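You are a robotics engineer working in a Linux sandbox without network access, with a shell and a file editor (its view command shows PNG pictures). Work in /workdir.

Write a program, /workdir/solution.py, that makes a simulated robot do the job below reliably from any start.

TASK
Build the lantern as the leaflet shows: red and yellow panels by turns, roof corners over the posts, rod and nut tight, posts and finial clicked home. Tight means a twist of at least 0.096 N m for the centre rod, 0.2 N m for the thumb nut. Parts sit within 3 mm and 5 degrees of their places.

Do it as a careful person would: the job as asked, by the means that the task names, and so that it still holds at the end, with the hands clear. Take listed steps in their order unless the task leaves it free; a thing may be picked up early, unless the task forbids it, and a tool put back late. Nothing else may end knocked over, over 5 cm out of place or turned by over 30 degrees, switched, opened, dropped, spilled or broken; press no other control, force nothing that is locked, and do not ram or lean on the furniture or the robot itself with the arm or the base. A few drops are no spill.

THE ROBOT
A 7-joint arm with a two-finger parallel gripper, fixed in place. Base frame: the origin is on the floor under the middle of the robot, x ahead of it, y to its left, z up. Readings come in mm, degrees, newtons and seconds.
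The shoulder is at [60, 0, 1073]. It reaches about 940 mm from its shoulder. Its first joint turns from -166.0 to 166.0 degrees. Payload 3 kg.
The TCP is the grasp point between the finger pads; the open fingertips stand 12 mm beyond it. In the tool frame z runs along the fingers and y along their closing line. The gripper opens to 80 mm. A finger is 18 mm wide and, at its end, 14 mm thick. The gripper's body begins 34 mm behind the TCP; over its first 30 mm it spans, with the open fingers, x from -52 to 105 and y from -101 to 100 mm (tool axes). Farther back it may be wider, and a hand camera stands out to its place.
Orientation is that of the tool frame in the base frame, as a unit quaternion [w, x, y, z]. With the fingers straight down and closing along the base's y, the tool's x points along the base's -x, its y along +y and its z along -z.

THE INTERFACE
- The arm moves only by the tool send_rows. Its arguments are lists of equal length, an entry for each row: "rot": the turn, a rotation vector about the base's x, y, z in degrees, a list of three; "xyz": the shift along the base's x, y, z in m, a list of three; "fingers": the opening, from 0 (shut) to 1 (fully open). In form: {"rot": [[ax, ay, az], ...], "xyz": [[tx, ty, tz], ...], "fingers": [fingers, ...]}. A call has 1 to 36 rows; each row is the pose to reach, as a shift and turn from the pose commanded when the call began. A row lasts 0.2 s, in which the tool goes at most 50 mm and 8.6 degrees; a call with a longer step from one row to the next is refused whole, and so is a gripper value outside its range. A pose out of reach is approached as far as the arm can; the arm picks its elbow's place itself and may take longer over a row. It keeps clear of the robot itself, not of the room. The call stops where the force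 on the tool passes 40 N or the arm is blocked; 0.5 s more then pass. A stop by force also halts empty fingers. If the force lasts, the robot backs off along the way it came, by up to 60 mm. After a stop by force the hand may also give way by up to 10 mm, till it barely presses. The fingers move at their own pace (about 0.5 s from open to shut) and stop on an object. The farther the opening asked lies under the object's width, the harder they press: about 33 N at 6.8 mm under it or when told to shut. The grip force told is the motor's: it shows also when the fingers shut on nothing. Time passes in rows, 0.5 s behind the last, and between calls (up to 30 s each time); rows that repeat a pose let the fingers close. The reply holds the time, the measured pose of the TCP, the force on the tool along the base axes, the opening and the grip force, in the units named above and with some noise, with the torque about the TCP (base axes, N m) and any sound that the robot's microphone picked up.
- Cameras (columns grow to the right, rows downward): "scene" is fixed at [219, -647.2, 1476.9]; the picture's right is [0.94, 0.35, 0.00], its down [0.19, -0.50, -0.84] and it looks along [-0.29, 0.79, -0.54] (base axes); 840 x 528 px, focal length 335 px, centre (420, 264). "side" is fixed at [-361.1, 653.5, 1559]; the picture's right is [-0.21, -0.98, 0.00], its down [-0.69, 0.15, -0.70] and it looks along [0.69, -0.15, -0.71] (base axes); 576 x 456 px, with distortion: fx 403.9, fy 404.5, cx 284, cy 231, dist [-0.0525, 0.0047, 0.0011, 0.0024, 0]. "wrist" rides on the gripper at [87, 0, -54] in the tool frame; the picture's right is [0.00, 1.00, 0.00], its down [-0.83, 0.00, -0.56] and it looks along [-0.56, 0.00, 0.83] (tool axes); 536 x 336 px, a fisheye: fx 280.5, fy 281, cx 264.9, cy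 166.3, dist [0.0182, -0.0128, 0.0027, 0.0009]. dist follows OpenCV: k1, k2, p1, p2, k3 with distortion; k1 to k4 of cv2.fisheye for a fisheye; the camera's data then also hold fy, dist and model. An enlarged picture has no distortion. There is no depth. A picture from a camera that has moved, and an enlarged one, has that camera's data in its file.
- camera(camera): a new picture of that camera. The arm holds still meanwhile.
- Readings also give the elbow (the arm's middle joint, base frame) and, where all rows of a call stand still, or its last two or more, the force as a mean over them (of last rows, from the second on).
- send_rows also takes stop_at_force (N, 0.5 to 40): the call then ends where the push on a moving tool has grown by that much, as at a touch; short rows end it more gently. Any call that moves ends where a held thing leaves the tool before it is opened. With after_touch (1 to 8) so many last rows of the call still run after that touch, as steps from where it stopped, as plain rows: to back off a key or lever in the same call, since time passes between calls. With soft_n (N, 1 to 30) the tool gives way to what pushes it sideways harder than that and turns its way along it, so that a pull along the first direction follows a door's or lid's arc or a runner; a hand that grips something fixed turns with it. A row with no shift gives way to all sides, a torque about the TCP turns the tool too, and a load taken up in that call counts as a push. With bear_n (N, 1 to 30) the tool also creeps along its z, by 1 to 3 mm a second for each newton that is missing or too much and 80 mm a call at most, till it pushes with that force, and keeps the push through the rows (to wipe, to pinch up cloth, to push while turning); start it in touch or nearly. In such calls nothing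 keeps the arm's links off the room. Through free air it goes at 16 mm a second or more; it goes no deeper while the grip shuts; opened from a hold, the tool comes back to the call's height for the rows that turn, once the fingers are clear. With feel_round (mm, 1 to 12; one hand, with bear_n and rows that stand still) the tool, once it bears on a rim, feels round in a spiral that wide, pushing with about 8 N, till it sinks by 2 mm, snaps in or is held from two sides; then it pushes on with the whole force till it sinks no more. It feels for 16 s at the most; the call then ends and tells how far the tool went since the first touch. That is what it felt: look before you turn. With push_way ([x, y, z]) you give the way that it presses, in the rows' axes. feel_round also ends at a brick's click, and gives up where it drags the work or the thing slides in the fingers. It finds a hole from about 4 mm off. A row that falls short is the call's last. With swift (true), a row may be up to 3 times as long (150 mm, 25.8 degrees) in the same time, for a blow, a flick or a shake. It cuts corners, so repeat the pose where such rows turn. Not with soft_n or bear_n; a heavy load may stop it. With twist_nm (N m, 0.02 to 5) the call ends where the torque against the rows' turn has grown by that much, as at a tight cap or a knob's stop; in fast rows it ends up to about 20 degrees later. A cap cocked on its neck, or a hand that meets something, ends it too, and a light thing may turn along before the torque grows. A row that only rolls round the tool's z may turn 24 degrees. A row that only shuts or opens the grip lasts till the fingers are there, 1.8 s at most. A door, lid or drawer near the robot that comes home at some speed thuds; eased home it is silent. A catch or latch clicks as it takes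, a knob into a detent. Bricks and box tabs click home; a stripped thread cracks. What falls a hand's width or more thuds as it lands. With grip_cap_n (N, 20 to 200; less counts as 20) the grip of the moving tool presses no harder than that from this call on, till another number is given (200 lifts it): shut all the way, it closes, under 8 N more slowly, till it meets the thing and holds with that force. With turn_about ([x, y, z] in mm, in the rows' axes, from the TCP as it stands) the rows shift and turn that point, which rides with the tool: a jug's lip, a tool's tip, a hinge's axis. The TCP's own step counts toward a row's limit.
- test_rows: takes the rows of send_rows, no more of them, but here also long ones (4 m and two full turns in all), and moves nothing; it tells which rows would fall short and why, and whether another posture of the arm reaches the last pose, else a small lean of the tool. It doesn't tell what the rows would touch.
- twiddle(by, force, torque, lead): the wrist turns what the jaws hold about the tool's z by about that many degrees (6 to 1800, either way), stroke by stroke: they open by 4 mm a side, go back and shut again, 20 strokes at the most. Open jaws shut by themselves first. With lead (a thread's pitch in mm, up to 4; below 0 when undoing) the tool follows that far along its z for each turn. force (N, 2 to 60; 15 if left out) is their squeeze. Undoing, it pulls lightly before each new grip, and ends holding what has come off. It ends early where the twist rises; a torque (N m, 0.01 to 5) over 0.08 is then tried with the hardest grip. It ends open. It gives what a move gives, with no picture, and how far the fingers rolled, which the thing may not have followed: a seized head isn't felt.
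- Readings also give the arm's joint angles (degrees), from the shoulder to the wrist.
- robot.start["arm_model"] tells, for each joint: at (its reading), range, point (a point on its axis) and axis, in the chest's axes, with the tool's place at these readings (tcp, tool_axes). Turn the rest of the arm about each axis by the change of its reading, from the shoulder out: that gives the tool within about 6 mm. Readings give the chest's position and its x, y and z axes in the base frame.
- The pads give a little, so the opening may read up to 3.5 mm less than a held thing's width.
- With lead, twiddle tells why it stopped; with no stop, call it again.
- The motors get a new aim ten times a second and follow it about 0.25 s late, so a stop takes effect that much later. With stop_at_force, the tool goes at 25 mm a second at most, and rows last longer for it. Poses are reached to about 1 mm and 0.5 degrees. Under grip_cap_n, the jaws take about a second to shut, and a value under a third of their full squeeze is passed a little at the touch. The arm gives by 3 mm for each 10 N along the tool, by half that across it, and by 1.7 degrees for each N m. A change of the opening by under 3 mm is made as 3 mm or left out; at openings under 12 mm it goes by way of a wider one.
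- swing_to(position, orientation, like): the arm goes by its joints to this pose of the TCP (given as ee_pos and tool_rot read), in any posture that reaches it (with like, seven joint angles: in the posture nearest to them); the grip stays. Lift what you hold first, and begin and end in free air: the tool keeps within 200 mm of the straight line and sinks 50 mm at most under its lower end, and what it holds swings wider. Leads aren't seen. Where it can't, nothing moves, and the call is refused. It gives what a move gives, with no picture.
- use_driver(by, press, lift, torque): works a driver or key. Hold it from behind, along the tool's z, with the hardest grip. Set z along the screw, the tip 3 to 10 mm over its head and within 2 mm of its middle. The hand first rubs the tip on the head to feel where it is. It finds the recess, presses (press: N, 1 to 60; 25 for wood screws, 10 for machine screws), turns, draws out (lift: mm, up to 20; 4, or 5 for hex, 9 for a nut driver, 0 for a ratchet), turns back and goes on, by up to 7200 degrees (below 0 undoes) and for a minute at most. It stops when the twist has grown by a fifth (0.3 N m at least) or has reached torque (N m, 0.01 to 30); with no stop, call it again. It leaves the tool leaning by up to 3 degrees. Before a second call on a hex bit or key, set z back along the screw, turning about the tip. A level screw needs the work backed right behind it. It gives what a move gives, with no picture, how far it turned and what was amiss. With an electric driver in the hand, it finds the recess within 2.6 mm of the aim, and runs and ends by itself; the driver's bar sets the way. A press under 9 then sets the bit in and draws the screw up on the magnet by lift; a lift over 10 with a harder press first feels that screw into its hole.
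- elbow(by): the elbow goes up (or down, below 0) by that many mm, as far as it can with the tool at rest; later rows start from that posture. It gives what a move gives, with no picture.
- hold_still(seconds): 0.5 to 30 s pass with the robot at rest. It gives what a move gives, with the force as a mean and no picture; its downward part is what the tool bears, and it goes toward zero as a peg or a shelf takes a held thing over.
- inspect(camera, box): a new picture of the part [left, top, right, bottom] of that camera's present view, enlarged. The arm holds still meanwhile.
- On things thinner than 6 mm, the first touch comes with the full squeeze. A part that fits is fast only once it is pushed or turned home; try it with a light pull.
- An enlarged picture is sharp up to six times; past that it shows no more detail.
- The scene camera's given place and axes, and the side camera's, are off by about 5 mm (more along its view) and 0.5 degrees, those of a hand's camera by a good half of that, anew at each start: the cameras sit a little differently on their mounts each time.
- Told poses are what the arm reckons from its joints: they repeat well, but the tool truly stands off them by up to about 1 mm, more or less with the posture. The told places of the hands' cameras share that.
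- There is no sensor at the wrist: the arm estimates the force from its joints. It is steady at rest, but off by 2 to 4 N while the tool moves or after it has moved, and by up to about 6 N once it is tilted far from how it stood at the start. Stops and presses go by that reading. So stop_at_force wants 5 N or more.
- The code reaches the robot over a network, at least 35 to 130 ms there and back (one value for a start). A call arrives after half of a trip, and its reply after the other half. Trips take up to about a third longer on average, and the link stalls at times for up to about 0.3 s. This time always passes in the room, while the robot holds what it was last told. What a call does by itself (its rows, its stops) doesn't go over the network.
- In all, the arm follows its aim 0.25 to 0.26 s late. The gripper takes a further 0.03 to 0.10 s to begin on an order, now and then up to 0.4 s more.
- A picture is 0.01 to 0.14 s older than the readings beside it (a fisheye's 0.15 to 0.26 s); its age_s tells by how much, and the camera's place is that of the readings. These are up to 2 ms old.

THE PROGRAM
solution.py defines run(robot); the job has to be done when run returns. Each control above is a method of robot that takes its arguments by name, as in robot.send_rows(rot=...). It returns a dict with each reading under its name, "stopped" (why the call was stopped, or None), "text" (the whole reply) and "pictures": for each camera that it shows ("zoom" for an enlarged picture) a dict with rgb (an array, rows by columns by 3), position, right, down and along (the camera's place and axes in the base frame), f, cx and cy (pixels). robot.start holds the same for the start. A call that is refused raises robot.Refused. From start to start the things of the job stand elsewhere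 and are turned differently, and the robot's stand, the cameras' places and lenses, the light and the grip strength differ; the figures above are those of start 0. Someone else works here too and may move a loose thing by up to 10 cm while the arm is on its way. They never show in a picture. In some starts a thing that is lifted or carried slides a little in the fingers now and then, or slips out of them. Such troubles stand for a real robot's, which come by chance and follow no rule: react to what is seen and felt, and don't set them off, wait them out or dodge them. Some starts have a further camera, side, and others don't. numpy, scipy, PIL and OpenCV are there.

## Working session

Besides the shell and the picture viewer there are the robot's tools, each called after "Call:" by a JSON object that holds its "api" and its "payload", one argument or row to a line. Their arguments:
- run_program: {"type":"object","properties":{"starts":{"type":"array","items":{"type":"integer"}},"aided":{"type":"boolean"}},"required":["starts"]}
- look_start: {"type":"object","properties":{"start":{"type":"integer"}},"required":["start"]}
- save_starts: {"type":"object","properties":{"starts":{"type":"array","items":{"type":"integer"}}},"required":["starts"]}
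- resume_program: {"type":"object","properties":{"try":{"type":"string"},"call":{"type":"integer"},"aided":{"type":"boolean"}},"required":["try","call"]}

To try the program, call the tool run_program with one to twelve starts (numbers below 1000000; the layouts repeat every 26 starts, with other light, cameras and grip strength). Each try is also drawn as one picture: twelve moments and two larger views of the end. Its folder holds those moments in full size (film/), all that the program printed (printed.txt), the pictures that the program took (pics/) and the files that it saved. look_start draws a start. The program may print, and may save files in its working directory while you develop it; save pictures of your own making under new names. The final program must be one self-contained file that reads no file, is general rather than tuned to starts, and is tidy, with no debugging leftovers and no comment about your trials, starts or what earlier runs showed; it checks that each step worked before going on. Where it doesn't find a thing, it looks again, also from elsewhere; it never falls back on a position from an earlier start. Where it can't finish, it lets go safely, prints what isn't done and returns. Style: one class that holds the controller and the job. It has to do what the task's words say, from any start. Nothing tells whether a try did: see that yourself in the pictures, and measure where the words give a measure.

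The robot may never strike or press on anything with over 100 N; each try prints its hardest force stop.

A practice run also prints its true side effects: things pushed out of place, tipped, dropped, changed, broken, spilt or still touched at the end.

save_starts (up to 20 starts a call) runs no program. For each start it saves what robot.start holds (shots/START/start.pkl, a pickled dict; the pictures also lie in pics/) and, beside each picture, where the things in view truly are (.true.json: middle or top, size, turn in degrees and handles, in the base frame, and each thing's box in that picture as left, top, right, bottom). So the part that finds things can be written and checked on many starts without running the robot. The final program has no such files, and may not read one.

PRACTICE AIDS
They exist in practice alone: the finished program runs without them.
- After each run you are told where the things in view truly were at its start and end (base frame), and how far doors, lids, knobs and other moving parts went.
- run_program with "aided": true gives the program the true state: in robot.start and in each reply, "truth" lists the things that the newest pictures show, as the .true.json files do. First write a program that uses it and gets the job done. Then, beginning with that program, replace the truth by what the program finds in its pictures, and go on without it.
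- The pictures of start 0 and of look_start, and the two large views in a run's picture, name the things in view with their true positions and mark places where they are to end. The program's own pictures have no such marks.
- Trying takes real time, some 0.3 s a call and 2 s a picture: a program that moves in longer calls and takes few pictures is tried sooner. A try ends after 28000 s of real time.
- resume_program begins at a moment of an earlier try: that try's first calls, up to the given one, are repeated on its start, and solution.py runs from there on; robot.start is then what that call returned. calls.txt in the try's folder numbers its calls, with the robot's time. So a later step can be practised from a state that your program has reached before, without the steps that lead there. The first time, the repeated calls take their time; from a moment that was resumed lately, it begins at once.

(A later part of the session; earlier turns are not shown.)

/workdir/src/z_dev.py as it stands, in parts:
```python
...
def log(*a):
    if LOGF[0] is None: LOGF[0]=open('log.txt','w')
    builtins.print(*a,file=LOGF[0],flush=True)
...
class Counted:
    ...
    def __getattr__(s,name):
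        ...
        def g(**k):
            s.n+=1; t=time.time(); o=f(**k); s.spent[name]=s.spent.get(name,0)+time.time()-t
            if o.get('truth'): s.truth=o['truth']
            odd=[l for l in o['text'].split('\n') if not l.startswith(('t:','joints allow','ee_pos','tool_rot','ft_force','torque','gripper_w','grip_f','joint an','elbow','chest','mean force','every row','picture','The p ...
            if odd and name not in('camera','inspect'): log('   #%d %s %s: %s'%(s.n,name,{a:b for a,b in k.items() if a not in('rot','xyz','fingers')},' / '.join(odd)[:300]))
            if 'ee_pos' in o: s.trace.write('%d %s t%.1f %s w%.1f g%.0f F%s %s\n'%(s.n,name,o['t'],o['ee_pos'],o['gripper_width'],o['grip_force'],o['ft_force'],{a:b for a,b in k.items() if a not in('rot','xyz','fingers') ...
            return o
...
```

```bash
cd /workdir && cut -c1-210 runs/037_start11/log.txt
```

```text
 search1 #4 base 0.78 [550.8 424.2 736.2 | 0.0 0.0 28.4] true-fit [-1.8 -3.2  3.8] tilt 0/0.0 yaw 148 9.6s
 fit2 #16 base q=0.99 seen 1.00 d [-1.7 -4.1 3.7 | 0.0 0.0 -0.4] true-fit [-0.1  0.9  0.1] tilt 0/0.0 yaw 148
 fit3 #16 base q=0.99 seen 1.00 d [-0.0 -0.0 0.0 | 0.0 0.0 -0.1] true-fit [-0.1  0.9  0.1] tilt 0/0.0 yaw 148
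mount [-0.4 1.6 -2.6 | 0.3 -0.3 0.4]
 search4 #23 leaflet 0.82 [636.8 560.9 745.9 | 28.6 -55.2 49.5]  2.8s
 search5 #23 roof 0.84 [302.1 531.5 747.6 | 0.0 0.0 14.9] true-fit [-2.1  0.5  0.4] tilt 0/0.0 yaw -45 3.3s
 search6 #23 frame 0.81 [654.0 156.7 754.1 | 0.0 0.0 17.0] true-fit [-1.   1.3  0.9] tilt 0/0.0 yaw -43 4.4s
 search7 #23 post row 0.74 [379.8 665.9 747.2 | 0.0 0.0 45.1]  10.5s
 search8 #23 panel row 0.55 [799.2 225.7 747.5 | 0.0 0.0 47.3]  9.3s
 search9 #23 rod 0.78 [238.2 689.0 748.2 | 0.0 0.0 0.0] true-fit [-2.2 -2.  -0.2] tilt 0/0.0 yaw 45 2.4s
 search10 #23 lamp 0.77 [795.5 73.3 747.8 | 0.0 0.0 0.0] true-fit [-0.5  2.7 -0. ] tilt 0/0.0 yaw -43 2.0s
 search11 #23 nut 0.96 [759.3 40.2 747.6 | 0.0 0.0 0.0] true-fit [-0.3  2.8  0.2] tilt 0/0.0 yaw 136 1.2s
 search12 #23 finial 0.80 [110.4 544.4 748.0 | -22.3 57.1 38.6] true-fit [-1.9 -0.  -0.3] tilt 60/60.0 yaw -146 6.1s
cast [-0.05 -0.06] ['base', 'leaflet', 'roof', 'frame', 'post', 'post', 'post', 'post', 'post', 'post', 'yellow panel', 'yellow panel', 'yellow panel', 'red panel', 'red panel', 'red panel', 'rod', 'lamp', 'nut
== saved step01 call 23 real 148 s sim 49.4 {'send_rows': 30, 'camera': 5, 'inspect': 5}
--- step 1 rod at [0.0 0.0 34.0 | 0.0 0.0 0.0]
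   #24 test_rows {}: would fall short: row 8, 9 (row 8: joint 7 at its end (1 is at the shoulder); short by 7.0 mm and 21.0 degrees; another posture of the arm reaches the last pose)
   #25 test_rows {}: would fall short: row 7, 8, 9 (row 7: joint 2, 7 at its end (1 is at the shoulder); short by 18.0 mm and 59.0 degrees; another posture of the arm reaches the last pose)
   #26 test_rows {}: would fall short: row 8, 9 (row 8: joint 7 at its end (1 is at the shoulder); short by 11.0 mm and 35.0 degrees; another posture of the arm reaches the last pose)
   #27 test_rows {}: would fall short: row 8, 9 (row 8: joint 7 at its end (1 is at the shoulder); short by 7.0 mm and 21.0 degrees; another posture of the arm reaches the last pose)
   #28 test_rows {}: would fall short: row 7, 8 (row 7: joint 2, 7 at its end (1 is at the shoulder); short by 14.0 mm and 36.0 degrees; another posture of the arm reaches the last pose)
   #29 test_rows {}: would fall short: row 7, 8 (row 7: joint 2, 7 at its end (1 is at the shoulder); short by 8.0 mm and 20.0 degrees; another posture of the arm reaches the last pose)
 plan rod pick [-0.  0. 14.] 627 put [ -0.   0. 152.] 564 tests 7 0.4s
 fit13 #32 rod q=0.86 seen 0.64 d [-1.7 -0.9 -0.0 | 0.2 -0.1 0.0] true-fit [-0.3 -0.7 -0.1] tilt 0/0.2 yaw 45
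 picked #36 w 7.3 g 34
 fit14 #38 rod held q=0.76 seen 0.87 d [-0.0 0.1 -0.0 | 0.1 -0.0 -0.0] true-fit [-1.3 -0.9  0.4] tilt 15/14.9 yaw -5
 fit15 #38 rod held q=0.79 seen 0.87 d [-1.2 0.1 0.3 | 0.2 -1.5 0.0] true-fit [-3.7 -2.9  1.5] tilt 15/13.4 yaw -5
 fit16 #39 lantern q=0.96 seen 0.91 d [0.5 -0.5 0.0 | 0.0 0.0 0.0] true-fit [-0.6  1.4  0.1] tilt 0/0.0 yaw 148
 fit17 #42 lantern q=1.00 seen 0.94 d [-0.2 0.4 -0.1 | 0.0 0.0 -0.0] true-fit [-0.4  1.   0.2] tilt 0/0.0 yaw 148
 entered #58 gate 9.8 at [-1.2  0. ] calls 16 6.8>12.4 6.8>12.3 6.8>8.1
   #67 twiddle {'by': 1800, 'force': 30, 'torque': 0.07, 'lead': 1.25}: fingers rolled: 1090.0 / strokes: 7
   #70 twiddle {'by': 1800, 'force': 30, 'torque': 0.07, 'lead': 1.25}: fingers rolled: 810.0 / strokes: 7 / stopped: the twist at the wrist rose to the torque asked for
   #72 twiddle {'by': 150, 'force': 30, 'torque': 0.14400000000000002, 'lead': 1.25}: fingers rolled: 2.0 / strokes: 2 / stopped: the twist at the wrist rose to the torque asked for
   #74 twiddle {'by': 150, 'force': 30, 'torque': 0.14400000000000002, 'lead': 1.25}: fingers rolled: 17.0 / strokes: 2 / stopped: the twist at the wrist rose to the torque asked for
 lows 10.5>9.8 4.0>8.0 7.1>7.1
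 fit18 #76 rod q=0.84 seen 0.81 d [-0.7 0.7 0.3 | -0.0 -0.1 -0.0] true-fit [ 0.5 -0.7 -0.1] tilt 0/0.1 yaw 136
== saved step02 call 76 real 499 s sim 310.8 {'send_rows': 142, 'camera': 5, 'inspect': 12, 'test_rows': 29, 'twiddle': 200}
--- step 2 lamp at [0.0 0.0 34.0 | 0.0 0.0 0.0]
 search19 #81 lamp 0.64 [795.0 75.2 748.5 | 0.0 0.0 0.1] true-fit [-0.   0.8 -0.7] tilt 0/0.0 yaw -43 0.2s
 plan lamp pick [ 23. -50.  24.] 556 put [ 16. -52.  17.] 458 tests 1 0.3s
 fit20 #84 lamp q=0.79 seen 0.69 d [-0.7 0.7 -0.1 | 0.0 0.0 0.0] true-fit [ 0.7  0.1 -0.7] tilt 0/0.0 yaw -43
 picked #88 w 33.1 g 34
 fit21 #90 lamp held q=0.51 seen 0.53 d [-0.0 -0.2 -0.0 | 0.0 -0.0 -0.0] true-fit [ 0.4  1.1 -2.3] tilt 70/70.0 yaw -41
 fit22 #90 lamp held q=0.97 seen 0.53 d [-1.0 0.1 2.1 | -0.0 0.4 0.0] true-fit [ 0.4  0.6 -0.1] tilt 70/70.4 yaw -41
 fit23 #91 lantern q=0.89 seen 0.08 d [0.4 -0.5 0.1 | 0.0 0.0 -0.1] true-fit [-0.8  0.6  0.1] tilt 0/0.0 yaw 148
 entered #96 gate 194 at [0. 0.] calls 4 191.0>191.3
 entered #99 gate 103 at [0. 0.] calls 3 100.0>99.9
 lows 4.0>4.0 -3.5>0.1 0.1>0.2
 fit24 #105 lamp q=0.77 seen 0.63 d [0.0 1.0 -0.1 | -0.1 0.1 0.0] true-fit [ 0.1 -0.5 -0. ] tilt 0/0.2 yaw -9
== saved step03 call 105 real 577 s sim 365.8 {'send_rows': 212, 'camera': 5, 'inspect': 18, 'test_rows': 30, 'twiddle': 200}
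--- step 3 post at [78.0 0.0 16.0 | 0.0 0.0 0.0]
 plan post pick [ 0.  0. 35.] 619 put [-0.  0. 19.] 633 tests 1 1.2s
 fit25 #109 post q=0.80 seen 0.78 d [-1.6 0.7 0.1 | -0.5 -0.1 -0.0] true-fit [-106.5  106.     0.7] tilt 0/0.5 yaw 45
 picked #113 w 14.8 g 34
 fit26 #115 post held q=0.80 seen 0.90 d [-0.0 0.1 -0.6 | 0.1 -0.0 -0.0] true-fit [-145.   303.7 -258.8] tilt 0/14.9 yaw 45
 fit27 #115 post held q=0.81 seen 0.90 d [-0.2 0.1 -0.6 | 0.1 -0.3 -0.0] true-fit [-145.4  303.4 -258.6] tilt 0/14.6 yaw 45
 fit28 #116 lantern q=0.97 seen 0.90 d [-0.2 -0.1 -0.0 | 0.0 0.0 -0.0] true-fit [-0.6  0.7  0.2] tilt 0/0.0 yaw 148
 fit29 #118 lantern q=0.96 seen 0.61 d [-0.5 0.9 0.2 | 0.0 0.0 -0.0] true-fit [-0.1 -0.3  0. ] tilt 0/0.0 yaw 148
 entered #124 gate 14.5 at [0. 0.] calls 6 11.5>10.9
   #128 send_rows {}: heard: snap
 lows -6.0>1.1 -9.0>1.0 -12.0>0.9 -15.0>-0.1 -0.1>-0.2
 fit30 #132 post q=0.76 seen 0.79 d [-0.1 0.2 0.3 | -0.1 -0.1 -0.0] true-fit [-257.9  227.9   -8.3] tilt 0/0.1 yaw 45
== saved step04 call 132 real 634 s sim 408.0 {'send_rows': 261, 'camera': 5, 'inspect': 22, 'test_rows': 31, 'twiddle': 200}
--- step 4 post at [39.0 67.5 16.0 | 0.0 0.0 0.0]
 plan post pick [ 0.  0. 31.] 629 put [ 0.  0. 13.] 612 tests 1 1.2s
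 fit31 #135 post q=0.83 seen 0.78 d [-1.6 0.9 0.1 | -0.5 -0.1 -0.0] true-fit [-71.1  70.6   0.7] tilt 0/0.5 yaw 45
 picked #139 w 14.8 g 34
 fit32 #141 post held q=0.75 seen 0.90 d [-0.0 0.1 -0.3 | 0.1 -0.0 -0.0] true-fit [-144.2  303.1 -259.2] tilt 0/15.2 yaw 45
 fit33 #141 post held q=0.79 seen 0.90 d [0.0 0.1 -0.4 | 0.1 -0.4 -0.0] true-fit [-144.4  302.9 -259.2] tilt 0/14.8 yaw 45
 fit34 #142 lantern q=0.97 seen 0.89 d [0.7 -0.8 0.1 | 0.0 0.0 -0.0] true-fit [-0.8  0.5 -0. ] tilt 0/0.0 yaw 148
 fit35 #144 lantern q=0.99 seen 0.57 d [-1.0 0.6 0.2 | 0.0 0.0 -0.0] true-fit [ 0.2 -0.1 -0.2] tilt 0/0.0 yaw 148
 entered #150 gate 14.5 at [0. 0.] calls 6 11.5>11.5
   #153 send_rows {}: heard: snap
 lows -6.0>0.8 -9.0>1.0 -12.0>-0.3 -0.3>-0.2
 fit36 #157 post q=0.73 seen 0.78 d [0.2 0.1 0.1 | -0.1 0.0 0.0] true-fit [-191.9  186.7   -8.3] tilt 0/0.1 yaw 45
== saved step05 call 157 real 684 s sim 446.4 {'send_rows': 303, 'camera': 5, 'inspect': 26, 'test_rows': 32, 'twiddle': 200}
--- step 5 post at [39.0 -67.5 16.0 | 0.0 0.0 0.0]
 plan post pick [-0.  0. 28.] 643 put [-0.  0. 69.] 584 tests 1 1.2s
 fit37 #160 post q=0.87 seen 0.78 d [-1.7 0.8 0.1 | -0.5 -0.1 -0.0] true-fit [-35.6  35.4   0.7] tilt 0/0.5 yaw 45
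 picked #164 w 14.8 g 34
 fit38 #166 post held q=0.77 seen 0.90 d [-0.0 0.1 -0.5 | -0.1 -0.0 -0.0] true-fit [-143.6  304.1 -259. ] tilt 0/14.7 yaw 45
 fit39 #166 post held q=0.80 seen 0.90 d [-0.1 0.1 -0.5 | -0.1 -0.4 -0.0] true-fit [-143.8  303.8 -259. ] tilt 0/14.3 yaw 45
 fit40 #167 lantern q=0.96 seen 0.85 d [0.8 -0.9 -0.3 | 0.0 0.0 -0.0] true-fit [-0.6  1.8  0.1] tilt 0/0.0 yaw 148
 fit41 #170 lantern q=1.00 seen 0.72 d [-0.4 1.2 -0.0 | 0.0 0.0 -0.0] true-fit [-0.2  0.6  0.1] tilt 0/0.0 yaw 148
 entered #176 gate 14.5 at [0. 0.] calls 6 11.5>11.8
   #177 send_rows {}: heard: snap
 lows -6.0>0.2 0.2>0.2
 fit42 #181 post q=0.81 seen 0.79 d [-0.1 0.0 0.2 | -0.1 -0.1 -0.0] true-fit [-255.   306.    -8.1] tilt 0/0.1 yaw 45
== saved step06 call 181 real 744 s sim 483.4 {'send_rows': 355, 'camera': 5, 'inspect': 32, 'test_rows': 33, 'twiddle': 200}
--- step 6 post at [-39.0 67.5 16.0 | 0.0 0.0 0.0]
 plan post pick [ 0.  0. 24.] 659 put [ 0.  0. 55.] 538 tests 1 1.1s
 fit43 #184 post q=0.86 seen 0.78 d [-1.7 0.6 0.1 | -0.4 -0.1 -0.0] true-fit [-0.2  0.2  0.7] tilt 0/0.4 yaw 45
 picked #188 w 14.8 g 34
 fit44 #190 post held q=0.75 seen 0.90 d [-0.0 0.1 -0.6 | -0.0 -0.0 -0.0] true-fit [-0.3 -0.2  0.3] tilt 15/15.0 yaw -5
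 fit45 #190 post held q=0.79 seen 0.90 d [0.2 0.1 -0.8 | -0.0 -0.5 -0.0] true-fit [-0.5 -0.4  0.1] tilt 15/14.6 yaw -5
 fit46 #191 lantern q=0.96 seen 0.82 d [0.7 -1.1 0.1 | 0.0 0.0 0.0] true-fit [-0.9  0.7  0. ] tilt 0/0.0 yaw 148
 fit47 #193 lantern q=0.99 seen 0.57 d [-1.0 0.3 0.3 | 0.0 0.0 0.1] true-fit [ 0.1  0.4 -0.3] tilt 0/0.0 yaw 148
 entered #199 gate 14.5 at [0. 0.] calls 6 11.5>11.5
   #203 send_rows {}: heard: snap
 lows -6.0>0.8 -9.0>0.5 -12.0>0.4 -15.0>-0.5 -0.5>-0.2
 fit48 #207 post q=0.84 seen 0.79 d [0.1 0.1 0.0 | -0.1 -0.1 -0.0] true-fit [ 0.2  0.7 -0.3] tilt 0/0.1 yaw 58
== saved step07 call 207 real 813 s sim 525.7 {'send_rows': 414, 'camera': 5, 'inspect': 38, 'test_rows': 35, 'twiddle': 200}
--- step 7 post at [-39.0 -67.5 16.0 | 0.0 0.0 0.0]
 plan post pick [ 0.  0. 20.] 679 put [ 0. -0. 23.] 506 tests 1 1.0s
 fit49 #210 post q=0.89 seen 0.78 d [-2.0 0.6 0.1 | -0.4 -0.1 -0.0] true-fit [-0.5  0.   0.7] tilt 0/0.4 yaw 45
 picked #214 w 14.8 g 33
 fit50 #216 post held q=0.76 seen 0.90 d [-0.0 0.1 -0.4 | 0.0 -0.0 -0.0] true-fit [-0.7 -0.1  0.1] tilt 15/15.0 yaw -5
 fit51 #216 post held q=0.78 seen 0.90 d [-0.1 0.1 -0.5 | 0.0 -0.4 -0.0] true-fit [-1.  -0.4  0.2] tilt 15/14.7 yaw -5
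 fit52 #217 lantern q=0.95 seen 0.78 d [0.7 -0.6 -0.1 | 0.0 0.0 -0.1] true-fit [-0.6  1.  -0.2] tilt 0/0.0 yaw 148
 fit53 #219 lantern q=1.00 seen 0.65 d [-0.0 1.1 -0.1 | 0.0 0.0 0.0] true-fit [-0.5 -0.1 -0.1] tilt 0/0.0 yaw 148
 entered #225 gate 14.5 at [0. 0.] calls 6 11.5>11.2
   #227 send_rows {}: heard: snap
 lows -6.0>0.6 -9.0>-0.3 -0.3>-0.3
 fit54 #231 post q=0.74 seen 0.78 d [-0.0 0.1 0.2 | -0.1 -0.0 -0.0] true-fit [-0.6  0.7 -0.3] tilt 0/0.1 yaw 13
== saved step08 call 231 real 863 s sim 563.1 {'send_rows': 457, 'camera': 5, 'inspect': 42, 'test_rows': 35, 'twiddle': 200}
--- step 8 post at [-78.0 0.0 16.0 | 0.0 0.0 0.0]
 plan post pick [  3. -10.  17.] 668 put [  0. -10.   0.] 447 tests 1 0.8s
 fit55 #235 post q=0.87 seen 0.76 d [-2.3 1.0 0.0 | -0.4 -0.0 -0.0] true-fit [ 0.1 -0.8  0.7] tilt 0/0.4 yaw 45
 picked #239 w 14.8 g 34
 fit56 #242 post held q=0.74 seen 0.90 d [-0.0 0.1 -0.6 | 0.1 -0.0 -0.0] true-fit [-1.1 -0.4  0.4] tilt 25/25.0 yaw -7
 fit57 #242 post held q=0.80 seen 0.90 d [-0.6 0.2 -0.7 | -0.1 -2.3 0.0] true-fit [-2.9 -2.1  1.2] tilt 25/22.6 yaw -7
 fit58 #243 lantern q=0.94 seen 0.66 d [0.2 -0.6 0.3 | 0.0 0.0 0.0] true-fit [-0.8  0.5 -0.4] tilt 0/0.0 yaw 148
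 fit59 #245 lantern q=0.99 seen 0.64 d [-0.6 0.3 -0.2 | 0.0 0.0 0.0] true-fit [-0.2  0.2 -0.1] tilt 0/0.0 yaw 148
 entered #251 gate 14.5 at [0. 0.] calls 6 11.5>11.6
   #252 send_rows {}: heard: snap
 lows -6.0>-0.0 -0.0>-0.0
 fit60 #256 post q=0.76 seen 0.77 d [0.1 0.1 0.2 | -0.1 0.1 -0.0] true-fit [-0.4  0.5 -0.3] tilt 0/0.1 yaw -2
== saved step09 call 256 real 912 s sim 601.5 {'send_rows': 499, 'camera': 5, 'inspect': 46, 'test_rows': 36, 'twiddle': 200}
--- step 9 red panel at [58.5 33.8 16.0 | 0.0 0.0 120.0]
 plan red panel pick [  9. -22.  22.] 549 put [ 23.   7. 107.] 655 tests 1 0.0s
 fit61 #259 red panel q=0.98 seen 0.48 d [-1.0 1.8 0.1 | -0.2 0.3 0.0] true-fit [0.3 0.3 0.4] tilt 0/0.4 yaw -133
 picked #263 w 4.0 g 34
 fit62 #265 red panel held q=0.95 seen 0.56 d [-0.0 0.1 -0.1 | -0.1 -0.0 0.1] true-fit [0.  0.4 0.3] tilt 39/39.0 yaw -139
 fit63 #265 red panel held q=0.98 seen 0.56 d [-0.3 0.1 -0.1 | -0.1 -0.2 0.1] true-fit [-0.3  0.1  0.5] tilt 39/38.8 yaw -139
 fit64 #266 lantern q=0.92 seen 0.73 d [0.7 -0.5 0.0 | 0.0 0.0 -0.0] true-fit [-0.9  0.7 -0.1] tilt 0/0.0 yaw 148
 fit65 #269 lantern q=0.98 seen 0.41 d [-0.9 0.6 -0.1 | 0.0 0.0 0.0] true-fit [ 0.1  0.1 -0.1] tilt 0/0.0 yaw 148
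 entered #274 gate 14.5 at [0. 0.] calls 5 11.5>11.3
 lows 4.0>3.9 -3.5>-0.3 -0.3>-0.3
 fit66 #280 red panel q=0.81 seen 0.16 d [0.1 0.1 -0.2 | -0.1 0.1 0.0] true-fit [-0.1  0.7  0.1] tilt 0/0.1 yaw -32
== saved step10 call 280 real 972 s sim 638.8 {'send_rows': 552, 'camera': 5, 'inspect': 51, 'test_rows': 37, 'twiddle': 200}
--- step 10 red panel at [-0.0 -67.5 16.0 | 0.0 0.0 -0.0]
 plan red panel pick [ 10. -22.  26.] 571 put [ -3. -24.  -7.] 458 tests 1 0.0s
 fit67 #284 red panel q=0.97 seen 0.48 d [-0.8 2.0 0.1 | -0.3 0.3 0.0] true-fit [0.3 0.1 0.4] tilt 0/0.4 yaw -133
 picked #288 w 4.0 g 34
 fit68 #290 red panel held q=0.95 seen 0.56 d [-0.0 0.1 -0.1 | -0.0 -0.0 0.0] true-fit [-0.3  0.2  0.1] tilt 39/39.1 yaw -140
 fit69 #290 red panel held q=0.96 seen 0.56 d [-0.3 0.1 0.0 | -0.0 -0.1 0.1] true-fit [-0.6  0.   0.3] tilt 39/39.0 yaw -140
 fit70 #291 lantern q=0.93 seen 0.70 d [0.9 -0.6 0.0 | 0.0 0.0 -0.0] true-fit [-0.8  0.7 -0.1] tilt 0/0.0 yaw 148
 fit71 #293 lantern q=0.99 seen 0.41 d [-0.4 1.1 0.3 | 0.0 0.0 -0.0] true-fit [-0.4 -0.4 -0.4] tilt 0/0.0 yaw 148
 entered #299 gate 14.5 at [0. 0.] calls 6 11.5>11.4
 lows 4.0>4.2 -3.5>-0.6 -0.6>-0.5
 fit72 #305 red panel q=1.00 seen 0.16 d [-0.3 0.4 -0.4 | -0.4 -0.2 0.1] true-fit [ 0.6 -0.5  0. ] tilt 0/0.4 yaw -152
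== saved step11 call 305 real 1029 s sim 676.8 {'send_rows': 603, 'camera': 5, 'inspect': 55, 'test_rows': 37, 'twiddle': 200}
--- step 11 red panel at [-58.5 33.8 16.0 | -0.0 -0.0 -120.0]
 plan red panel pick [ 12. -21.  29.] 596 put [ 17. -17.  44.] 446 tests 1 0.0s
 fit73 #308 red panel q=0.93 seen 0.49 d [-0.8 1.9 0.1 | -0.2 0.3 0.0] true-fit [0.7 0.1 0.4] tilt 0/0.4 yaw -133
 picked #312 w 4.0 g 34
 fit74 #314 red panel held q=0.93 seen 0.56 d [-0.0 0.1 -0.0 | -0.1 -0.0 0.1] true-fit [0.6 0.8 0.4] tilt 39/38.9 yaw -140
 fit75 #314 red panel held q=0.98 seen 0.56 d [0.3 0.1 0.0 | -0.1 -0.7 0.1] true-fit [0.4 0.6 0.7] tilt 39/38.2 yaw -140
 fit76 #315 lantern q=0.93 seen 0.65 d [0.3 -1.1 -0.2 | 0.0 0.0 0.0] true-fit [-0.7  0.7 -0.2] tilt 0/0.0 yaw 148
 fit77 #317 lantern q=0.98 seen 0.41 d [-1.0 0.6 -0.2 | 0.0 0.0 0.0] true-fit [ 0.3  0.1 -0. ] tilt 0/0.0 yaw 148
 entered #329 gate 14.5 at [ 1. -0.] calls 12 11.5>17.2 11.5>11.1
< truncated lines 163-228 >
...tops so far: 1, the hardest at 49 N
   #408 send_rows {}: stops so far: 1, the hardest at 49 N
   #409 send_rows {}: stops so far: 1, the hardest at 49 N
   #410 send_rows {}: stops so far: 1, the hardest at 49 N
   #411 send_rows {}: stops so far: 1, the hardest at 49 N
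   #412 send_rows {}: stops so far: 1, the hardest at 49 N
   #413 send_rows {}: stops so far: 1, the hardest at 49 N
   #414 send_rows {}: stops so far: 1, the hardest at 49 N
   #415 send_rows {}: stops so far: 1, the hardest at 49 N
   #416 send_rows {}: stops so far: 1, the hardest at 49 N
   #417 send_rows {}: stops so far: 1, the hardest at 49 N
   #418 send_rows {}: stops so far: 1, the hardest at 49 N
   #419 send_rows {}: stops so far: 1, the hardest at 49 N
   #420 send_rows {}: stops so far: 1, the hardest at 49 N
   #421 send_rows {}: stops so far: 1, the hardest at 49 N
   #422 send_rows {}: stops so far: 1, the hardest at 49 N
   #423 send_rows {}: stops so far: 1, the hardest at 49 N
 entered #423 gate 14.5 at [-1. -0.] calls 18 11.5>17.8 11.5>17.8 11.5>10.9
   #424 send_rows {'stop_at_force': 12}: stops so far: 1, the hardest at 49 N
   #425 send_rows {}: stops so far: 1, the hardest at 49 N
   #426 send_rows {}: stops so far: 1, the hardest at 49 N
   #427 send_rows {}: stops so far: 1, the hardest at 49 N
 lows 4.0>3.1 -3.5>-0.2 -0.2>-0.2
   #428 send_rows {}: stops so far: 1, the hardest at 49 N
 fit99 #429 yellow panel q=1.00 seen 0.15 d [0.0 0.1 0.1 | -0.1 0.0 -0.2] true-fit [-0.4  1.4 -0.1] tilt 0/0.1 yaw -32
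== saved step15 call 429 real 1371 s sim 862.9 {'send_rows': 912, 'camera': 5, 'inspect': 80, 'test_rows': 39, 'twiddle': 200}
--- step 15 frame at [0.0 0.0 150.4 | 0.0 0.0 0.0]
   #430 send_rows {}: stops so far: 1, the hardest at 49 N
   #431 send_rows {}: stops so far: 1, the hardest at 49 N
   #433 send_rows {}: stops so far: 1, the hardest at 49 N
 search100 #434 frame 0.72 [653.5 157.9 755.0 | 0.0 0.0 17.2] true-fit [-0.5  0.1 -0. ] tilt 0/0.0 yaw -43 0.4s
 plan frame pick [0. 0. 2.] 575 put [-0.  0. 45.] 585 tests 1 0.1s
   #436 send_rows {}: stops so far: 1, the hardest at 49 N
 fit101 #437 frame q=0.95 seen 0.83 d [-0.6 0.5 -0.2 | -0.0 0.0 -0.0] true-fit [ 0.  -0.4  0.1] tilt 0/0.0 yaw -43
   #438 send_rows {}: stops so far: 1, the hardest at 49 N
   #439 send_rows {'stop_at_force': 12}: stops so far: 1, the hardest at 49 N
   #440 send_rows {}: stops so far: 1, the hardest at 49 N
   #441 send_rows {}: stops so far: 1, the hardest at 49 N
 picked #441 w 10.4 g 34
   #442 send_rows {}: stops so far: 1, the hardest at 49 N
 fit102 #443 frame held q=0.78 seen 0.76 d [-0.1 0.0 -0.4 | -0.1 -0.0 0.3] true-fit [ 0.1  0.5 -0.7] tilt 15/14.9 yaw -20
 fit103 #443 frame held q=0.83 seen 0.76 d [-0.3 0.0 -0.3 | -0.1 -0.0 0.3] true-fit [-0.1  0.3 -0.5] tilt 15/14.9 yaw -20
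 fit104 #444 lantern q=0.85 seen 0.47 d [0.8 1.0 0.1 | 0.0 0.0 0.0] true-fit [-1.1  0.4 -0.1] tilt 0/0.0 yaw 148
   #445 send_rows {}: stops so far: 1, the hardest at 49 N
   #446 send_rows {'stop_at_force': 12}: stops so far: 1, the hardest at 49 N
   #447 send_rows {}: stops so far: 1, the hardest at 49 N
   #448 send_rows {}: stops so far: 1, the hardest at 49 N
   #449 send_rows {}: stops so far: 1, the hardest at 49 N
   #450 send_rows {}: stops so far: 1, the hardest at 49 N
   #451 send_rows {}: stops so far: 1, the hardest at 49 N
 entered #451 gate 80 at [0. 0.] calls 6 77.0>75.9
   #452 send_rows {'stop_at_force': 12}: stops so far: 1, the hardest at 49 N
   #453 send_rows {}: stops so far: 1, the hardest at 49 N
   #454 send_rows {}: stops so far: 1, the hardest at 49 N
   #455 send_rows {}: stops so far: 1, the hardest at 49 N
   #456 send_rows {}: stops so far: 1, the hardest at 49 N
   #457 send_rows {}: stops so far: 1, the hardest at 49 N
   #458 send_rows {}: stops so far: 1, the hardest at 49 N
   #459 send_rows {}: stops so far: 1, the hardest at 49 N
   #460 send_rows {}: stops so far: 1, the hardest at 49 N
 entered #460 gate 6 at [1.5 0. ] calls 9 3.0>6.2 3.0>2.8
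   #461 send_rows {'stop_at_force': 12}: stops so far: 1, the hardest at 49 N
   #462 send_rows {}: stops so far: 1, the hardest at 49 N
   #463 send_rows {}: stops so far: 1, the hardest at 49 N
   #464 send_rows {}: stops so far: 1, the hardest at 49 N
 lows 4.0>2.8 -3.5>0.3 0.3>0.3
   #465 send_rows {}: stops so far: 1, the hardest at 49 N
 fit105 #466 frame q=0.93 seen 0.73 d [-0.3 -1.0 0.0 | -0.2 -0.0 0.0] true-fit [0.3 0.5 0.4] tilt 0/0.2 yaw 28
== saved step16 call 466 real 1474 s sim 921.7 {'send_rows': 1005, 'camera': 8, 'inspect': 84, 'test_rows': 40, 'twiddle': 200}
--- step 16 roof at [0.0 0.0 160.7 | 0.0 0.0 0.0]
   #467 send_rows {}: stops so far: 1, the hardest at 49 N
   #469 send_rows {}: stops so far: 1, the hardest at 49 N
 search106 #470 roof 0.79 [300.9 531.9 747.9 | 0.0 0.0 15.0] true-fit [-0.9  0.1  0.1] tilt 0/0.0 yaw -45 0.3s
 plan roof pick [-0.  0. 39.] 501 put [-0.  0. 17.] 563 tests 1 0.1s
   #472 send_rows {}: stops so far: 1, the hardest at 49 N
 fit107 #473 roof q=0.95 seen 0.87 d [-0.2 -0.2 -0.1 | 0.0 -0.0 -0.0] true-fit [-0.7  0.3  0.2] tilt 0/0.0 yaw -45
   #474 send_rows {}: stops so far: 1, the hardest at 49 N
   #475 send_rows {'stop_at_force': 12}: stops so far: 1, the hardest at 49 N
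   #476 send_rows {}: stops so far: 1, the hardest at 49 N
   #477 send_rows {}: stops so far: 1, the hardest at 49 N
 picked #477 w 29.4 g 34
   #478 send_rows {}: stops so far: 1, the hardest at 49 N
 fit108 #479 roof held q=0.49 seen 0.64 d [0.0 0.0 0.2 | -0.0 0.0 0.0] true-fit [-1.3 -0.8 -0.2] tilt 15/14.7 yaw -116
 fit109 #479 roof held q=0.89 seen 0.64 d [0.9 -0.0 -0.2 | -0.0 0.1 7.6] true-fit [-0.6 -0.3 -0.7] tilt 15/14.8 yaw -116
 fit110 #479 roof held q=0.89 seen 0.65 d [0.9 0.1 -0.2 | -0.1 0.1 -1.3] true-fit [-0.6 -0.3 -0.7] tilt 15/14.8 yaw -116
 fit111 #479 roof held q=0.46 seen 0.66 d [0.0 0.0 0.3 | -0.0 1.1 0.2] true-fit [-0.9 -0.5 -0.2] tilt 15/15.8 yaw -116
 fit112 #479 roof held q=0.89 seen 0.69 d [1.0 0.1 -0.2 | -0.1 0.1 -10.2] true-fit [-0.6 -0.2 -0.7] tilt 15/14.8 yaw -116
 fit113 #479 roof held q=0.48 seen 0.69 d [-0.8 -0.0 0.8 | 0.1 0.4 0.9] true-fit [-1.7 -1.1  0.6] tilt 15/15.1 yaw -116
 fit114 #480 lantern q=0.82 seen 0.54 d [0.2 -2.6 0.4 | 0.0 0.0 0.0] true-fit [-1.2  3.  -0.5] tilt 0/0.0 yaw 148
   #481 send_rows {}: stops so far: 1, the hardest at 49 N
   #482 send_rows {'stop_at_force': 12}: stops so far: 1, the hardest at 49 N
   #483 send_rows {}: stops so far: 1, the hardest at 49 N
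   #484 send_rows {}: stops so far: 1, the hardest at 49 N
   #485 send_rows {}: stops so far: 1, the hardest at 49 N
   #486 send_rows {}: stops so far: 1, the hardest at 49 N
   #487 send_rows {}: stops so far: 1, the hardest at 49 N
 entered #487 gate 35.5 at [0. 0.] calls 6 32.5>33.8
   #488 send_rows {'stop_at_force': 12}: stops so far: 1, the hardest at 49 N
   #489 send_rows {}: stops so far: 1, the hardest at 49 N
   #490 send_rows {}: stops so far: 1, the hardest at 49 N
   #491 send_rows {}: stops so far: 1, the hardest at 49 N
   #492 send_rows {}: stops so far: 1, the hardest at 49 N
   #493 send_rows {}: stops so far: 1, the hardest at 49 N
 entered #493 gate 12.5 at [0. 0.] calls 6 9.5>10.6
   #494 send_rows {'stop_at_force': 12}: stops so far: 1, the hardest at 49 N
   #495 send_rows {}: stops so far: 1, the hardest at 49 N
   #496 send_rows {}: stops so far: 1, the hardest at 49 N
   #497 send_rows {}: stops so far: 1, the hardest at 49 N
 lows 4.0>5.2 -3.5>0.1 0.1>0.2
   #498 send_rows {}: stops so far: 1, the hardest at 49 N
 fit115 #499 roof q=0.96 seen 0.91 d [-0.2 1.0 -0.3 | 0.1 -0.1 -0.2] true-fit [-0.   0.1  0.1] tilt 0/0.1 yaw -92
== saved step17 call 499 real 1606 s sim 973.5 {'send_rows': 1127, 'camera': 11, 'inspect': 89, 'test_rows': 40, 'twiddle': 200}
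--- step 17 nut at [0.0 0.0 208.7 | 0.0 0.0 0.0]
   #500 send_rows {}: stops so far: 1, the hardest at 49 N
   #501 send_rows {}: stops so far: 1, the hardest at 49 N
   #503 send_rows {}: stops so far: 1, the hardest at 49 N
 search116 #504 nut 0.52 [757.7 43.7 747.9 | 0.0 0.0 -0.0] true-fit [ 0.3  0.3 -0.2] tilt 0/0.0 yaw 135 0.5s
 plan nut pick [ 0.  0. 26.] 620 put [  0.   0. 182.] 565 tests 1 0.1s
   #506 send_rows {}: stops so far: 1, the hardest at 49 N
 fit117 #507 nut q=0.55 seen 0.87 d [0.4 0.3 -0.0 | 0.0 0.0 0.0] true-fit [-0.1 -0.  -0.1] tilt 0/0.0 yaw 135
   #508 send_rows {}: stops so far: 1, the hardest at 49 N
   #509 send_rows {'stop_at_force': 12}: stops so far: 1, the hardest at 49 N
   #510 send_rows {}: stops so far: 1, the hardest at 49 N
   #511 send_rows {}: stops so far: 1, the hardest at 49 N
 picked #511 w 27.4 g 34
   #512 send_rows {}: stops so far: 1, the hardest at 49 N
 fit118 #513 nut held q=0.69 seen 0.60 d [-0.0 0.1 -0.4 | -0.0 -0.0 0.0] true-fit [0.  0.8 0.3] tilt 15/15.0 yaw 154
 fit119 #513 nut held q=0.80 seen 0.60 d [-0.6 0.0 0.0 | 0.0 -0.7 0.0] true-fit [-0.4  0.5  0.9] tilt 15/14.3 yaw 154
 fit120 #514 lantern q=0.78 seen 0.52 d [0.5 0.4 0.1 | 0.0 0.0 -0.2] true-fit [-1.7  1.6 -0.6] tilt 0/0.0 yaw 148
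   #515 send_rows {}: stops so far: 1, the hardest at 49 N
   #516 send_rows {}: stops so far: 1, the hardest at 49 N
 fit121 #517 lantern q=0.83 seen 0.45 d [-0.1 0.1 -0.4 | 0.0 0.0 0.1] true-fit [-1.6  1.5 -0.2] tilt 0/0.0 yaw 148
   #518 send_rows {'stop_at_force': 12}: stops so far: 1, the hardest at 49 N
   #519 send_rows {}: stops so far: 1, the hardest at 49 N
   #520 send_rows {}: stops so far: 1, the hardest at 49 N
   #521 send_rows {}: stops so far: 1, the hardest at 49 N
   #522 send_rows {}: stops so far: 1, the hardest at 49 N
   #523 send_rows {}: stops so far: 1, the hardest at 49 N
   #524 send_rows {}: stops so far: 1, the hardest at 49 N
   #525 send_rows {}: stops so far: 1, the hardest at 49 N
   #526 send_rows {}: stops so far: 1, the hardest at 49 N
   #527 send_rows {}: stops so far: 1, the hardest at 49 N
   #528 send_rows {}: stops so far: 1, the hardest at 49 N
   #529 send_rows {}: stops so far: 1, the hardest at 49 N
   #530 send_rows {}: stops so far: 1, the hardest at 49 N
   #531 send_rows {}: stops so far: 1, the hardest at 49 N
   #532 send_rows {}: stops so far: 1, the hardest at 49 N
   #533 send_rows {}: stops so far: 1, the hardest at 49 N
   #534 send_rows {}: stops so far: 1, the hardest at 49 N
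   #535 send_rows {}: stops so far: 1, the hardest at 49 N
 entered #535 gate 22 at [-0.6 -0. ] calls 18 19.0>25.1 19.0>25.2 19.0>17.5
   #536 send_rows {'stop_at_force': 12}: stops so far: 1, the hardest at 49 N
   #537 send_rows {}: stops so far: 1, the hardest at 49 N
   #538 send_rows {}: stops so far: 1, the hardest at 49 N
   #539 send_rows {}: stops so far: 1, the hardest at 49 N
   #540 send_rows {}: stops so far: 1, the hardest at 49 N
   #541 send_rows {}: stops so far: 1, the hardest at 49 N
   #542 send_rows {}: stops so far: 1, the hardest at 49 N
   #543 send_rows {}: stops so far: 1, the hardest at 49 N
   #544 twiddle {'by': 1800, 'force': 30, 'torque': 0.07, 'lead': 1.25}: stops so far: 1, the hardest at 49 N / fingers rolled: 430.0 / strokes: 8
   #545 send_rows {}: stops so far: 1, the hardest at 49 N
   #546 twiddle {'by': 1800, 'force': 30, 'torque': 0.07, 'lead': 1.25}: stops so far: 1, the hardest at 49 N / fingers rolled: 920.0 / strokes: 6
   #547 send_rows {}: stops so far: 1, the hardest at 49 N
   #548 send_rows {}: stops so far: 1, the hardest at 49 N
   #549 twiddle {'by': 1800, 'force': 30, 'torque': 0.07, 'lead': 1.25}: stops so far: 1, the hardest at 49 N / fingers rolled: 495.0 / strokes: 7 / stopped: the twist at the wrist rose to the torque asked for
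   #550 send_rows {}: stops so far: 1, the hardest at 49 N
   #551 twiddle {'by': 150, 'force': 30, 'torque': 0.30000000000000004, 'lead': 1.25}: stops so far: 1, the hardest at 49 N / fingers rolled: 66.0 / strokes: 2 / stopped: the twist at the wrist rose to the torq
   #552 send_rows {}: stops so far: 1, the hardest at 49 N
   #553 twiddle {'by': 150, 'force': 30, 'torque': 0.30000000000000004, 'lead': 1.25}: stops so far: 1, the hardest at 49 N / fingers rolled: 2.0 / strokes: 2 / stopped: the twist at the wrist rose to the torqu
 lows 10.5>9.6 4.0>6.8 5.8>6.0
   #554 send_rows {}: stops so far: 1, the hardest at 49 N
 fit122 #555 nut q=0.51 seen 0.78 d [-0.6 0.3 0.8 | -0.0 0.0 -0.0] true-fit [-1.   1.3 -1. ] tilt 0/0.1 yaw -68
== saved step18 call 555 real 2411 s sim 1274.7 {'send_rows': 1324, 'camera': 11, 'inspect': 97, 'test_rows': 41, 'twiddle': 798}
--- step 18 finial at [0.0 0.0 221.7 | 0.0 0.0 0.0]
   #556 send_rows {}: stops so far: 1, the hardest at 49 N
   #557 send_rows {}: stops so far: 1, the hardest at 49 N
   #559 send_rows {}: stops so far: 1, the hardest at 49 N
 search123 #560 finial 0.49 [108.2 546.0 747.1 | -18.2 58.1 31.6] true-fit [-0.9 -0.2  0.6] tilt 60/60.0 yaw -146 1.8s
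 fit124 #560 finial q=0.57 seen 0.79 d [0.2 -0.5 0.3 | 1.5 -0.2 -1.9] true-fit [-1.1  0.3  0.3] tilt 60/59.0 yaw -146
 plan finial pick [ 30.  24. -50.] 584 put [  6. -19.  17.] 499 tests 1 0.6s
   #562 send_rows {}: stops so far: 1, the hardest at 49 N
 fit125 #563 finial q=0.52 seen 0.78 d [-0.3 -0.2 0.1 | -0.0 0.0 0.5] true-fit [-0.7  0.4  0.3] tilt 60/59.0 yaw -146
   #564 send_rows {}: stops so far: 1, the hardest at 49 N
   #565 send_rows {'stop_at_force': 12}: stops so far: 1, the hardest at 49 N
   #566 send_rows {}: stops so far: 1, the hardest at 49 N
   #567 send_rows {}: stops so far: 1, the hardest at 49 N
 picked #567 w 21.1 g 34
   #568 send_rows {}: stops so far: 1, the hardest at 49 N
 fit126 #569 finial held q=0.52 seen 0.75 d [0.0 0.1 0.0 | 0.0 0.0 -0.0] true-fit [-0.6  0.1  0.3] tilt 37/35.1 yaw -142
 fit127 #569 finial held q=0.53 seen 0.75 d [0.1 0.1 -0.0 | 0.1 -0.4 -0.0] true-fit [-0.6  0.1  0.3] tilt 37/34.7 yaw -142
 fit128 #570 lantern q=0.82 seen 0.45 d [-0.1 0.4 0.3 | 0.0 0.0 -1.0] true-fit [-1.4  1.1 -0.5] tilt 0/0.0 yaw 148
   #571 send_rows {}: stops so far: 1, the hardest at 49 N
 fit129 #572 lantern q=0.81 seen 0.41 d [-0.6 0.7 -0.1 | 0.0 0.0 0.0] true-fit [-0.8  0.4 -0.4] tilt 0/0.0 yaw 148
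   #573 send_rows {'stop_at_force': 12}: stops so far: 1, the hardest at 49 N
   #574 send_rows {}: stops so far: 1, the hardest at 49 N
   #575 send_rows {}: stops so far: 1, the hardest at 49 N
 entered #575 gate 8.5 at [0. 0.] calls 3 5.5>5.8
   #576 send_rows {}: stops so far: 1, the hardest at 49 N
   #577 send_rows {}: heard: snap / stops so far: 1, the hardest at 49 N
   #578 send_rows {}: stops so far: 1, the hardest at 49 N
   #579 send_rows {}: stops so far: 1, the hardest at 49 N
 lows -6.0>3.0 -9.0>2.2 2.2>2.2
   #580 send_rows {}: stops so far: 1, the hardest at 49 N
 fit130 #581 finial q=0.45 seen 0.71 d [0.2 0.8 1.5 | 0.0 0.0 -0.0] true-fit [-1.  -0.5  0.9] tilt 0/0.0 yaw -124
   #582 send_rows {}: stops so far: 1, the hardest at 49 N
!! DONE
== saved end call 582 real 2491 s sim 1322.1 {'send_rows': 1387, 'camera': 11, 'inspect': 106, 'test_rows': 44, 'twiddle': 798}
```

```bash
cd /workdir && cat > lg <<'EOF'
#!/bin/bash
# lg RUN step [step2]
awk -v a=$2 -v b=${3:-$2} '/^--- step/{n=$3} n>=a && n<=b' runs/$1/log.txt | grep -v ": stops so far: [0-9]*, the hardest at [0-9]* N$" | grep -v "^== saved" | sed 's/ -0\.0/ 0/g; s/ 0\.0/ 0/g; s/\[-\?0\.0 /[0 /g; s/  */ /g' | cut -c1-${W:-190}
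EOF
chmod +x lg; sed -i "s/'every row','picture'/'every row','stops so far','picture'/" src/z_dev.py; ./lg 037_start11 14 | head -12; grep -n -B3 -A3 "^39[0-9] " runs/037_start11/trace.txt | tail -14; echo; ./lg 037_start1 2 | head -8;  ./lg 037_start1 8
```

```text
--- step 14 yellow panel at [-58.5 -33.8 16.0 | 0 0 -60.0]
 plan yellow panel pick [ 15. -19. 38.] 685 put [ 23. 8. 110.] 533 tests 1 0s
 fit94 #394 yellow panel q=0.92 seen 0.48 d [-1.1 1.3 0 | 0 0.1 0.1] true-fit [1. 1.8 0.5] tilt 0/0.1 yaw -133
 picked #398 w 4.0 g 34
 fit95 #401 yellow panel held q=0.88 seen 0.55 d [0 0.2 0 | -0.2 0 0.2] true-fit [ 0.8 1.7 -1. ] tilt 39/38.8 yaw -139
 fit96 #401 yellow panel held q=1.00 seen 0.55 d [-1.4 0.2 0.4 | -0.3 -0.4 0.2] true-fit [-0.3 0.6 -0.1] tilt 39/38.4 yaw -139
 fit97 #402 lantern q=0.90 seen 0.48 d [0.9 -0.9 0.1 | 0 0 -0.1] true-fit [-0.7 0.6 0.1] tilt 0/0.0 yaw 148
 fit98 #405 lantern q=0.78 seen 0.14 d [-0.4 0.2 0 | 0 0 0] true-fit [-0.3 0.4 0. ] tilt 0/0.0 yaw 148
 entered #423 gate 14.5 at [-1. -0.] calls 18 11.5>17.8 11.5>17.8 11.5>10.9
 lows 4.0>3.1 -3.5>-0.2 -0.2>-0.2
 fit99 #429 yellow panel q=1.00 seen 0.15 d [0 0.1 0.1 | -0.1 0 -0.2] true-fit [-0.4 1.4 -0.1] tilt 0/0.1 yaw -32
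290-387 send_rows t802.3 [505.1, 473.5, 876.2] w4.0 g34 F[-1.4, -0.2, 2.1] 
291-388 send_rows t803.7 [505.1, 473.6, 874.9] w14.0 g0 F[-1.1, -0.1, -0.2] 
292-389 send_rows t805.4 [504.9, 473.0, 924.9] w14.0 g0 F[-1.8, -2.3, -1.2] 
293:392 send_rows t810.9 [883.2, 131.4, 977.2] w17.9 g0 F[-1.9, 0.3, -0.2] 
294:393 send_rows t812.4 [882.6, 131.5, 921.1] w17.9 g0 F[-1.6, -1.3, -0.2] 
295:395 send_rows t813.7 [881.4, 133.0, 900.6] w17.9 g0 F[-1.8, -0.8, -0.9] 
296:396 send_rows t815.8 [881.9, 132.9, 870.2] w17.9 g0 F[-2.3, -1.3, 0.0] {'stop_at_force': 12}
297:397 send_rows t817.5 [881.9, 133.0, 870.3] w4.0 g35 F[-2.3, -1.2, 0.0] 
298:398 send_rows t818.9 [881.8, 133.0, 900.3] w4.0 g34 F[-2.1, 0.1, -0.9] 
299:399 send_rows t823.9 [514.1, 390.0, 1126.0] w4.0 g34 F[-1.0, 0.2, -1.1] 
300-400 send_rows t825.1 [514.1, 389.9, 1125.9] w4.0 g34 F[-0.8, 0.3, -0.9] 
301-403 send_rows t830.9 [526.0, 355.6, 1089.9] w4.0 g34 F[-3.7, 0.5, 0.4] 
302-404 send_rows t833.0 [525.9, 355.3, 907.2] w4.0 g34 F[-1.8, -0.2, -0.5] 

--- step 2 lamp at [0 0 34.0 | 0 0 0]
 search19 #80 lamp 0.64 [775.9 113.2 746.1 | 0 0 0] true-fit [0.1 0.8 1.7] tilt 0/0.0 yaw 148 0.2s
 plan lamp pick [ 20. -51. 21.] 543 put [ 24. -49. 26.] 482 tests 1 0.3s
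 fit20 #83 lamp q=0.42 seen 0.74 d [-0.1 0.1 0.3 | 0 0 0] true-fit [-46.8 -28.4 1.4] tilt 0/0.0 yaw 146
!! Trying again, as the lamp is not where it was.
 search21 #89 lamp 00 None 0s
 search22 #93 lamp 0.65 [728.4 83.8 746.6 | 0 0 0] true-fit [0.6 1.2 1.2] tilt 0/0.0 yaw 146 1.7s
 plan lamp pick [ 21. -51. 23.] 495 put [ 24. -49. 26.] 482 tests 1 0.3s
--- step 8 post at [-39.0 -67.5 16.0 | 0 0 0]
 plan post pick [ 3. -10. 17.] 665 put [ 3. -10. 15.] 477 tests 1 1.0s
 fit58 #258 post q=0.78 seen 0.76 d [0.4 1.6 0 | -0.4 -0.2 0] true-fit [-0. 0.2 2.3] tilt 0/0.4 yaw 45
 picked #262 w 14.7 g 27
 fit59 #265 post held q=0.70 seen 0.90 d [0 0.6 -0.5 | 0.2 0 0] true-fit [-0.2 0.7 1.6] tilt 24/24.8 yaw -8
 fit60 #265 post held q=0.78 seen 0.90 d [-1.7 0.5 -0.2 | 0.1 -2.4 0] true-fit [-2.8 -1.7 3.2] tilt 24/22.3 yaw -8
 fit61 #266 lantern q=0.96 seen 0.74 d [0.2 -1.6 -0.2 | 0 0 0] true-fit [-0.4 1.7 1.6] tilt 0/0.0 yaw 6
 fit62 #268 lantern q=1.00 seen 0.62 d [-0.6 0.4 0.1 | 0 0 -0.1] true-fit [0.2 1.4 1.5] tilt 0/0.0 yaw 6
 not entered 14.5 21.5>21.4 11.5>17.6 21.0>20.4 11.5>17.7 21.0>21.1 11.5>17.4 21.0>21.1 11.5>17.6 21.0>21.6 11.5>17.6 21.0>21.7 11.5>17.5 21.0>21.3 11.5>17.6 21.0>21.7 11.5>17.6 21.0>21.3 11
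!! Trying again, as the post does not go in.
 fit63 #363 post held q=0.57 seen 0.84 d [0 0.1 -0.2 | 0.2 0 0] true-fit [-6.1 -4.8 5.7] tilt 30/22.5 yaw -9
 fit64 #363 post held q=0.78 seen 0.84 d [0.3 0 -0.5 | 0.2 3.7 0] true-fit [-3.7 -2.7 4. ] tilt 30/26.2 yaw -9
 fit65 #364 lantern q=0.95 seen 0.70 d [0.5 -0.5 -0.4 | 0 0 0.2] true-fit [-0.3 1.8 1.9] tilt 0/0.0 yaw 6
 fit66 #366 lantern q=0.92 seen 0.62 d [-0.4 1.9 -0.2 | 0 0 0] true-fit [ 0. -0.1 2.1] tilt 0/0.0 yaw 6
 entered #411 gate 14.5 at [2.3 0.9] calls 45 11.5>18.3 11.5>18.5 11.5>18.4 11.5>18.3 11.5>18.0 11.5>18.0 11.5>17.9 11.5>17.7 11.5>17.7 11.5>10.8
!! Trying again, as the post did not click.
 fit67 #420 post held q=0.54 seen 0.84 d [0 0.2 0 | -0.2 0 0] true-fit [-8.1 -7.1 8.6] tilt 39/26.1 yaw -12
 fit68 #420 post held q=0.81 seen 0.84 d [1.1 0 -0.9 | 0 7.8 0] true-fit [-3.2 -2.5 4.2] tilt 39/33.9 yaw -12
 fit69 #421 lantern q=0.94 seen 0.69 d [0.7 -1.9 0.3 | 0 0 0] true-fit [-0.6 1.8 1.7] tilt 0/0.0 yaw 6
 fit70 #423 lantern q=0.88 seen 0.63 d [-0.8 2.3 -0.3 | 0 0 0] true-fit [ 0.2 -0.5 2. ] tilt 0/0.0 yaw 6
 entered #467 gate 14.5 at [2.3 0.9] calls 44 11.5>18.5 11.5>18.6 11.5>18.4 11.5>18.2 11.5>18.2 11.5>18.3 11.5>18.0 11.5>17.9 11.5>17.7 11.5>11.2
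!! Trying again, as the post did not click.
!! Trying again, as the post did not click.
!! click")
RuntimeError: the post did not click

During handling of the above exception, another exception occurred:

Traceback (most recent call last):
 File "solution.py", line 1230, in devrun
 try: (job or LanternBuilder.build)(b); print('DONE')
 ~~~~~~~~~~~~~~~~~~~~~~~~~~~~~^^^
 File "solution.py", line 1135, in build
 self.fill(kind, seat)
 ~~~~~~~~~^^^^^^^^^^^^
 File "solution.py", line 1221, in fill
 s.step+=1; s.save('step%02d'%s.step); log('--- step',s.step,kind,'at',p6(seat)); LanternBuilder.fill(s,kind,seat)
 ~~~~~~~~~~~~~~~~~~~^^^^^^^^^^^^^
 File "solution.py", line 1126, in fill
 self.back_off()
 ~~~~~~~~~~~~~^^
 File "solution.py", line 1109, in back_off
 raise RuntimeError(f"the {self.held.kind} could not be fitted")
RuntimeError: the post could not be fitted
```

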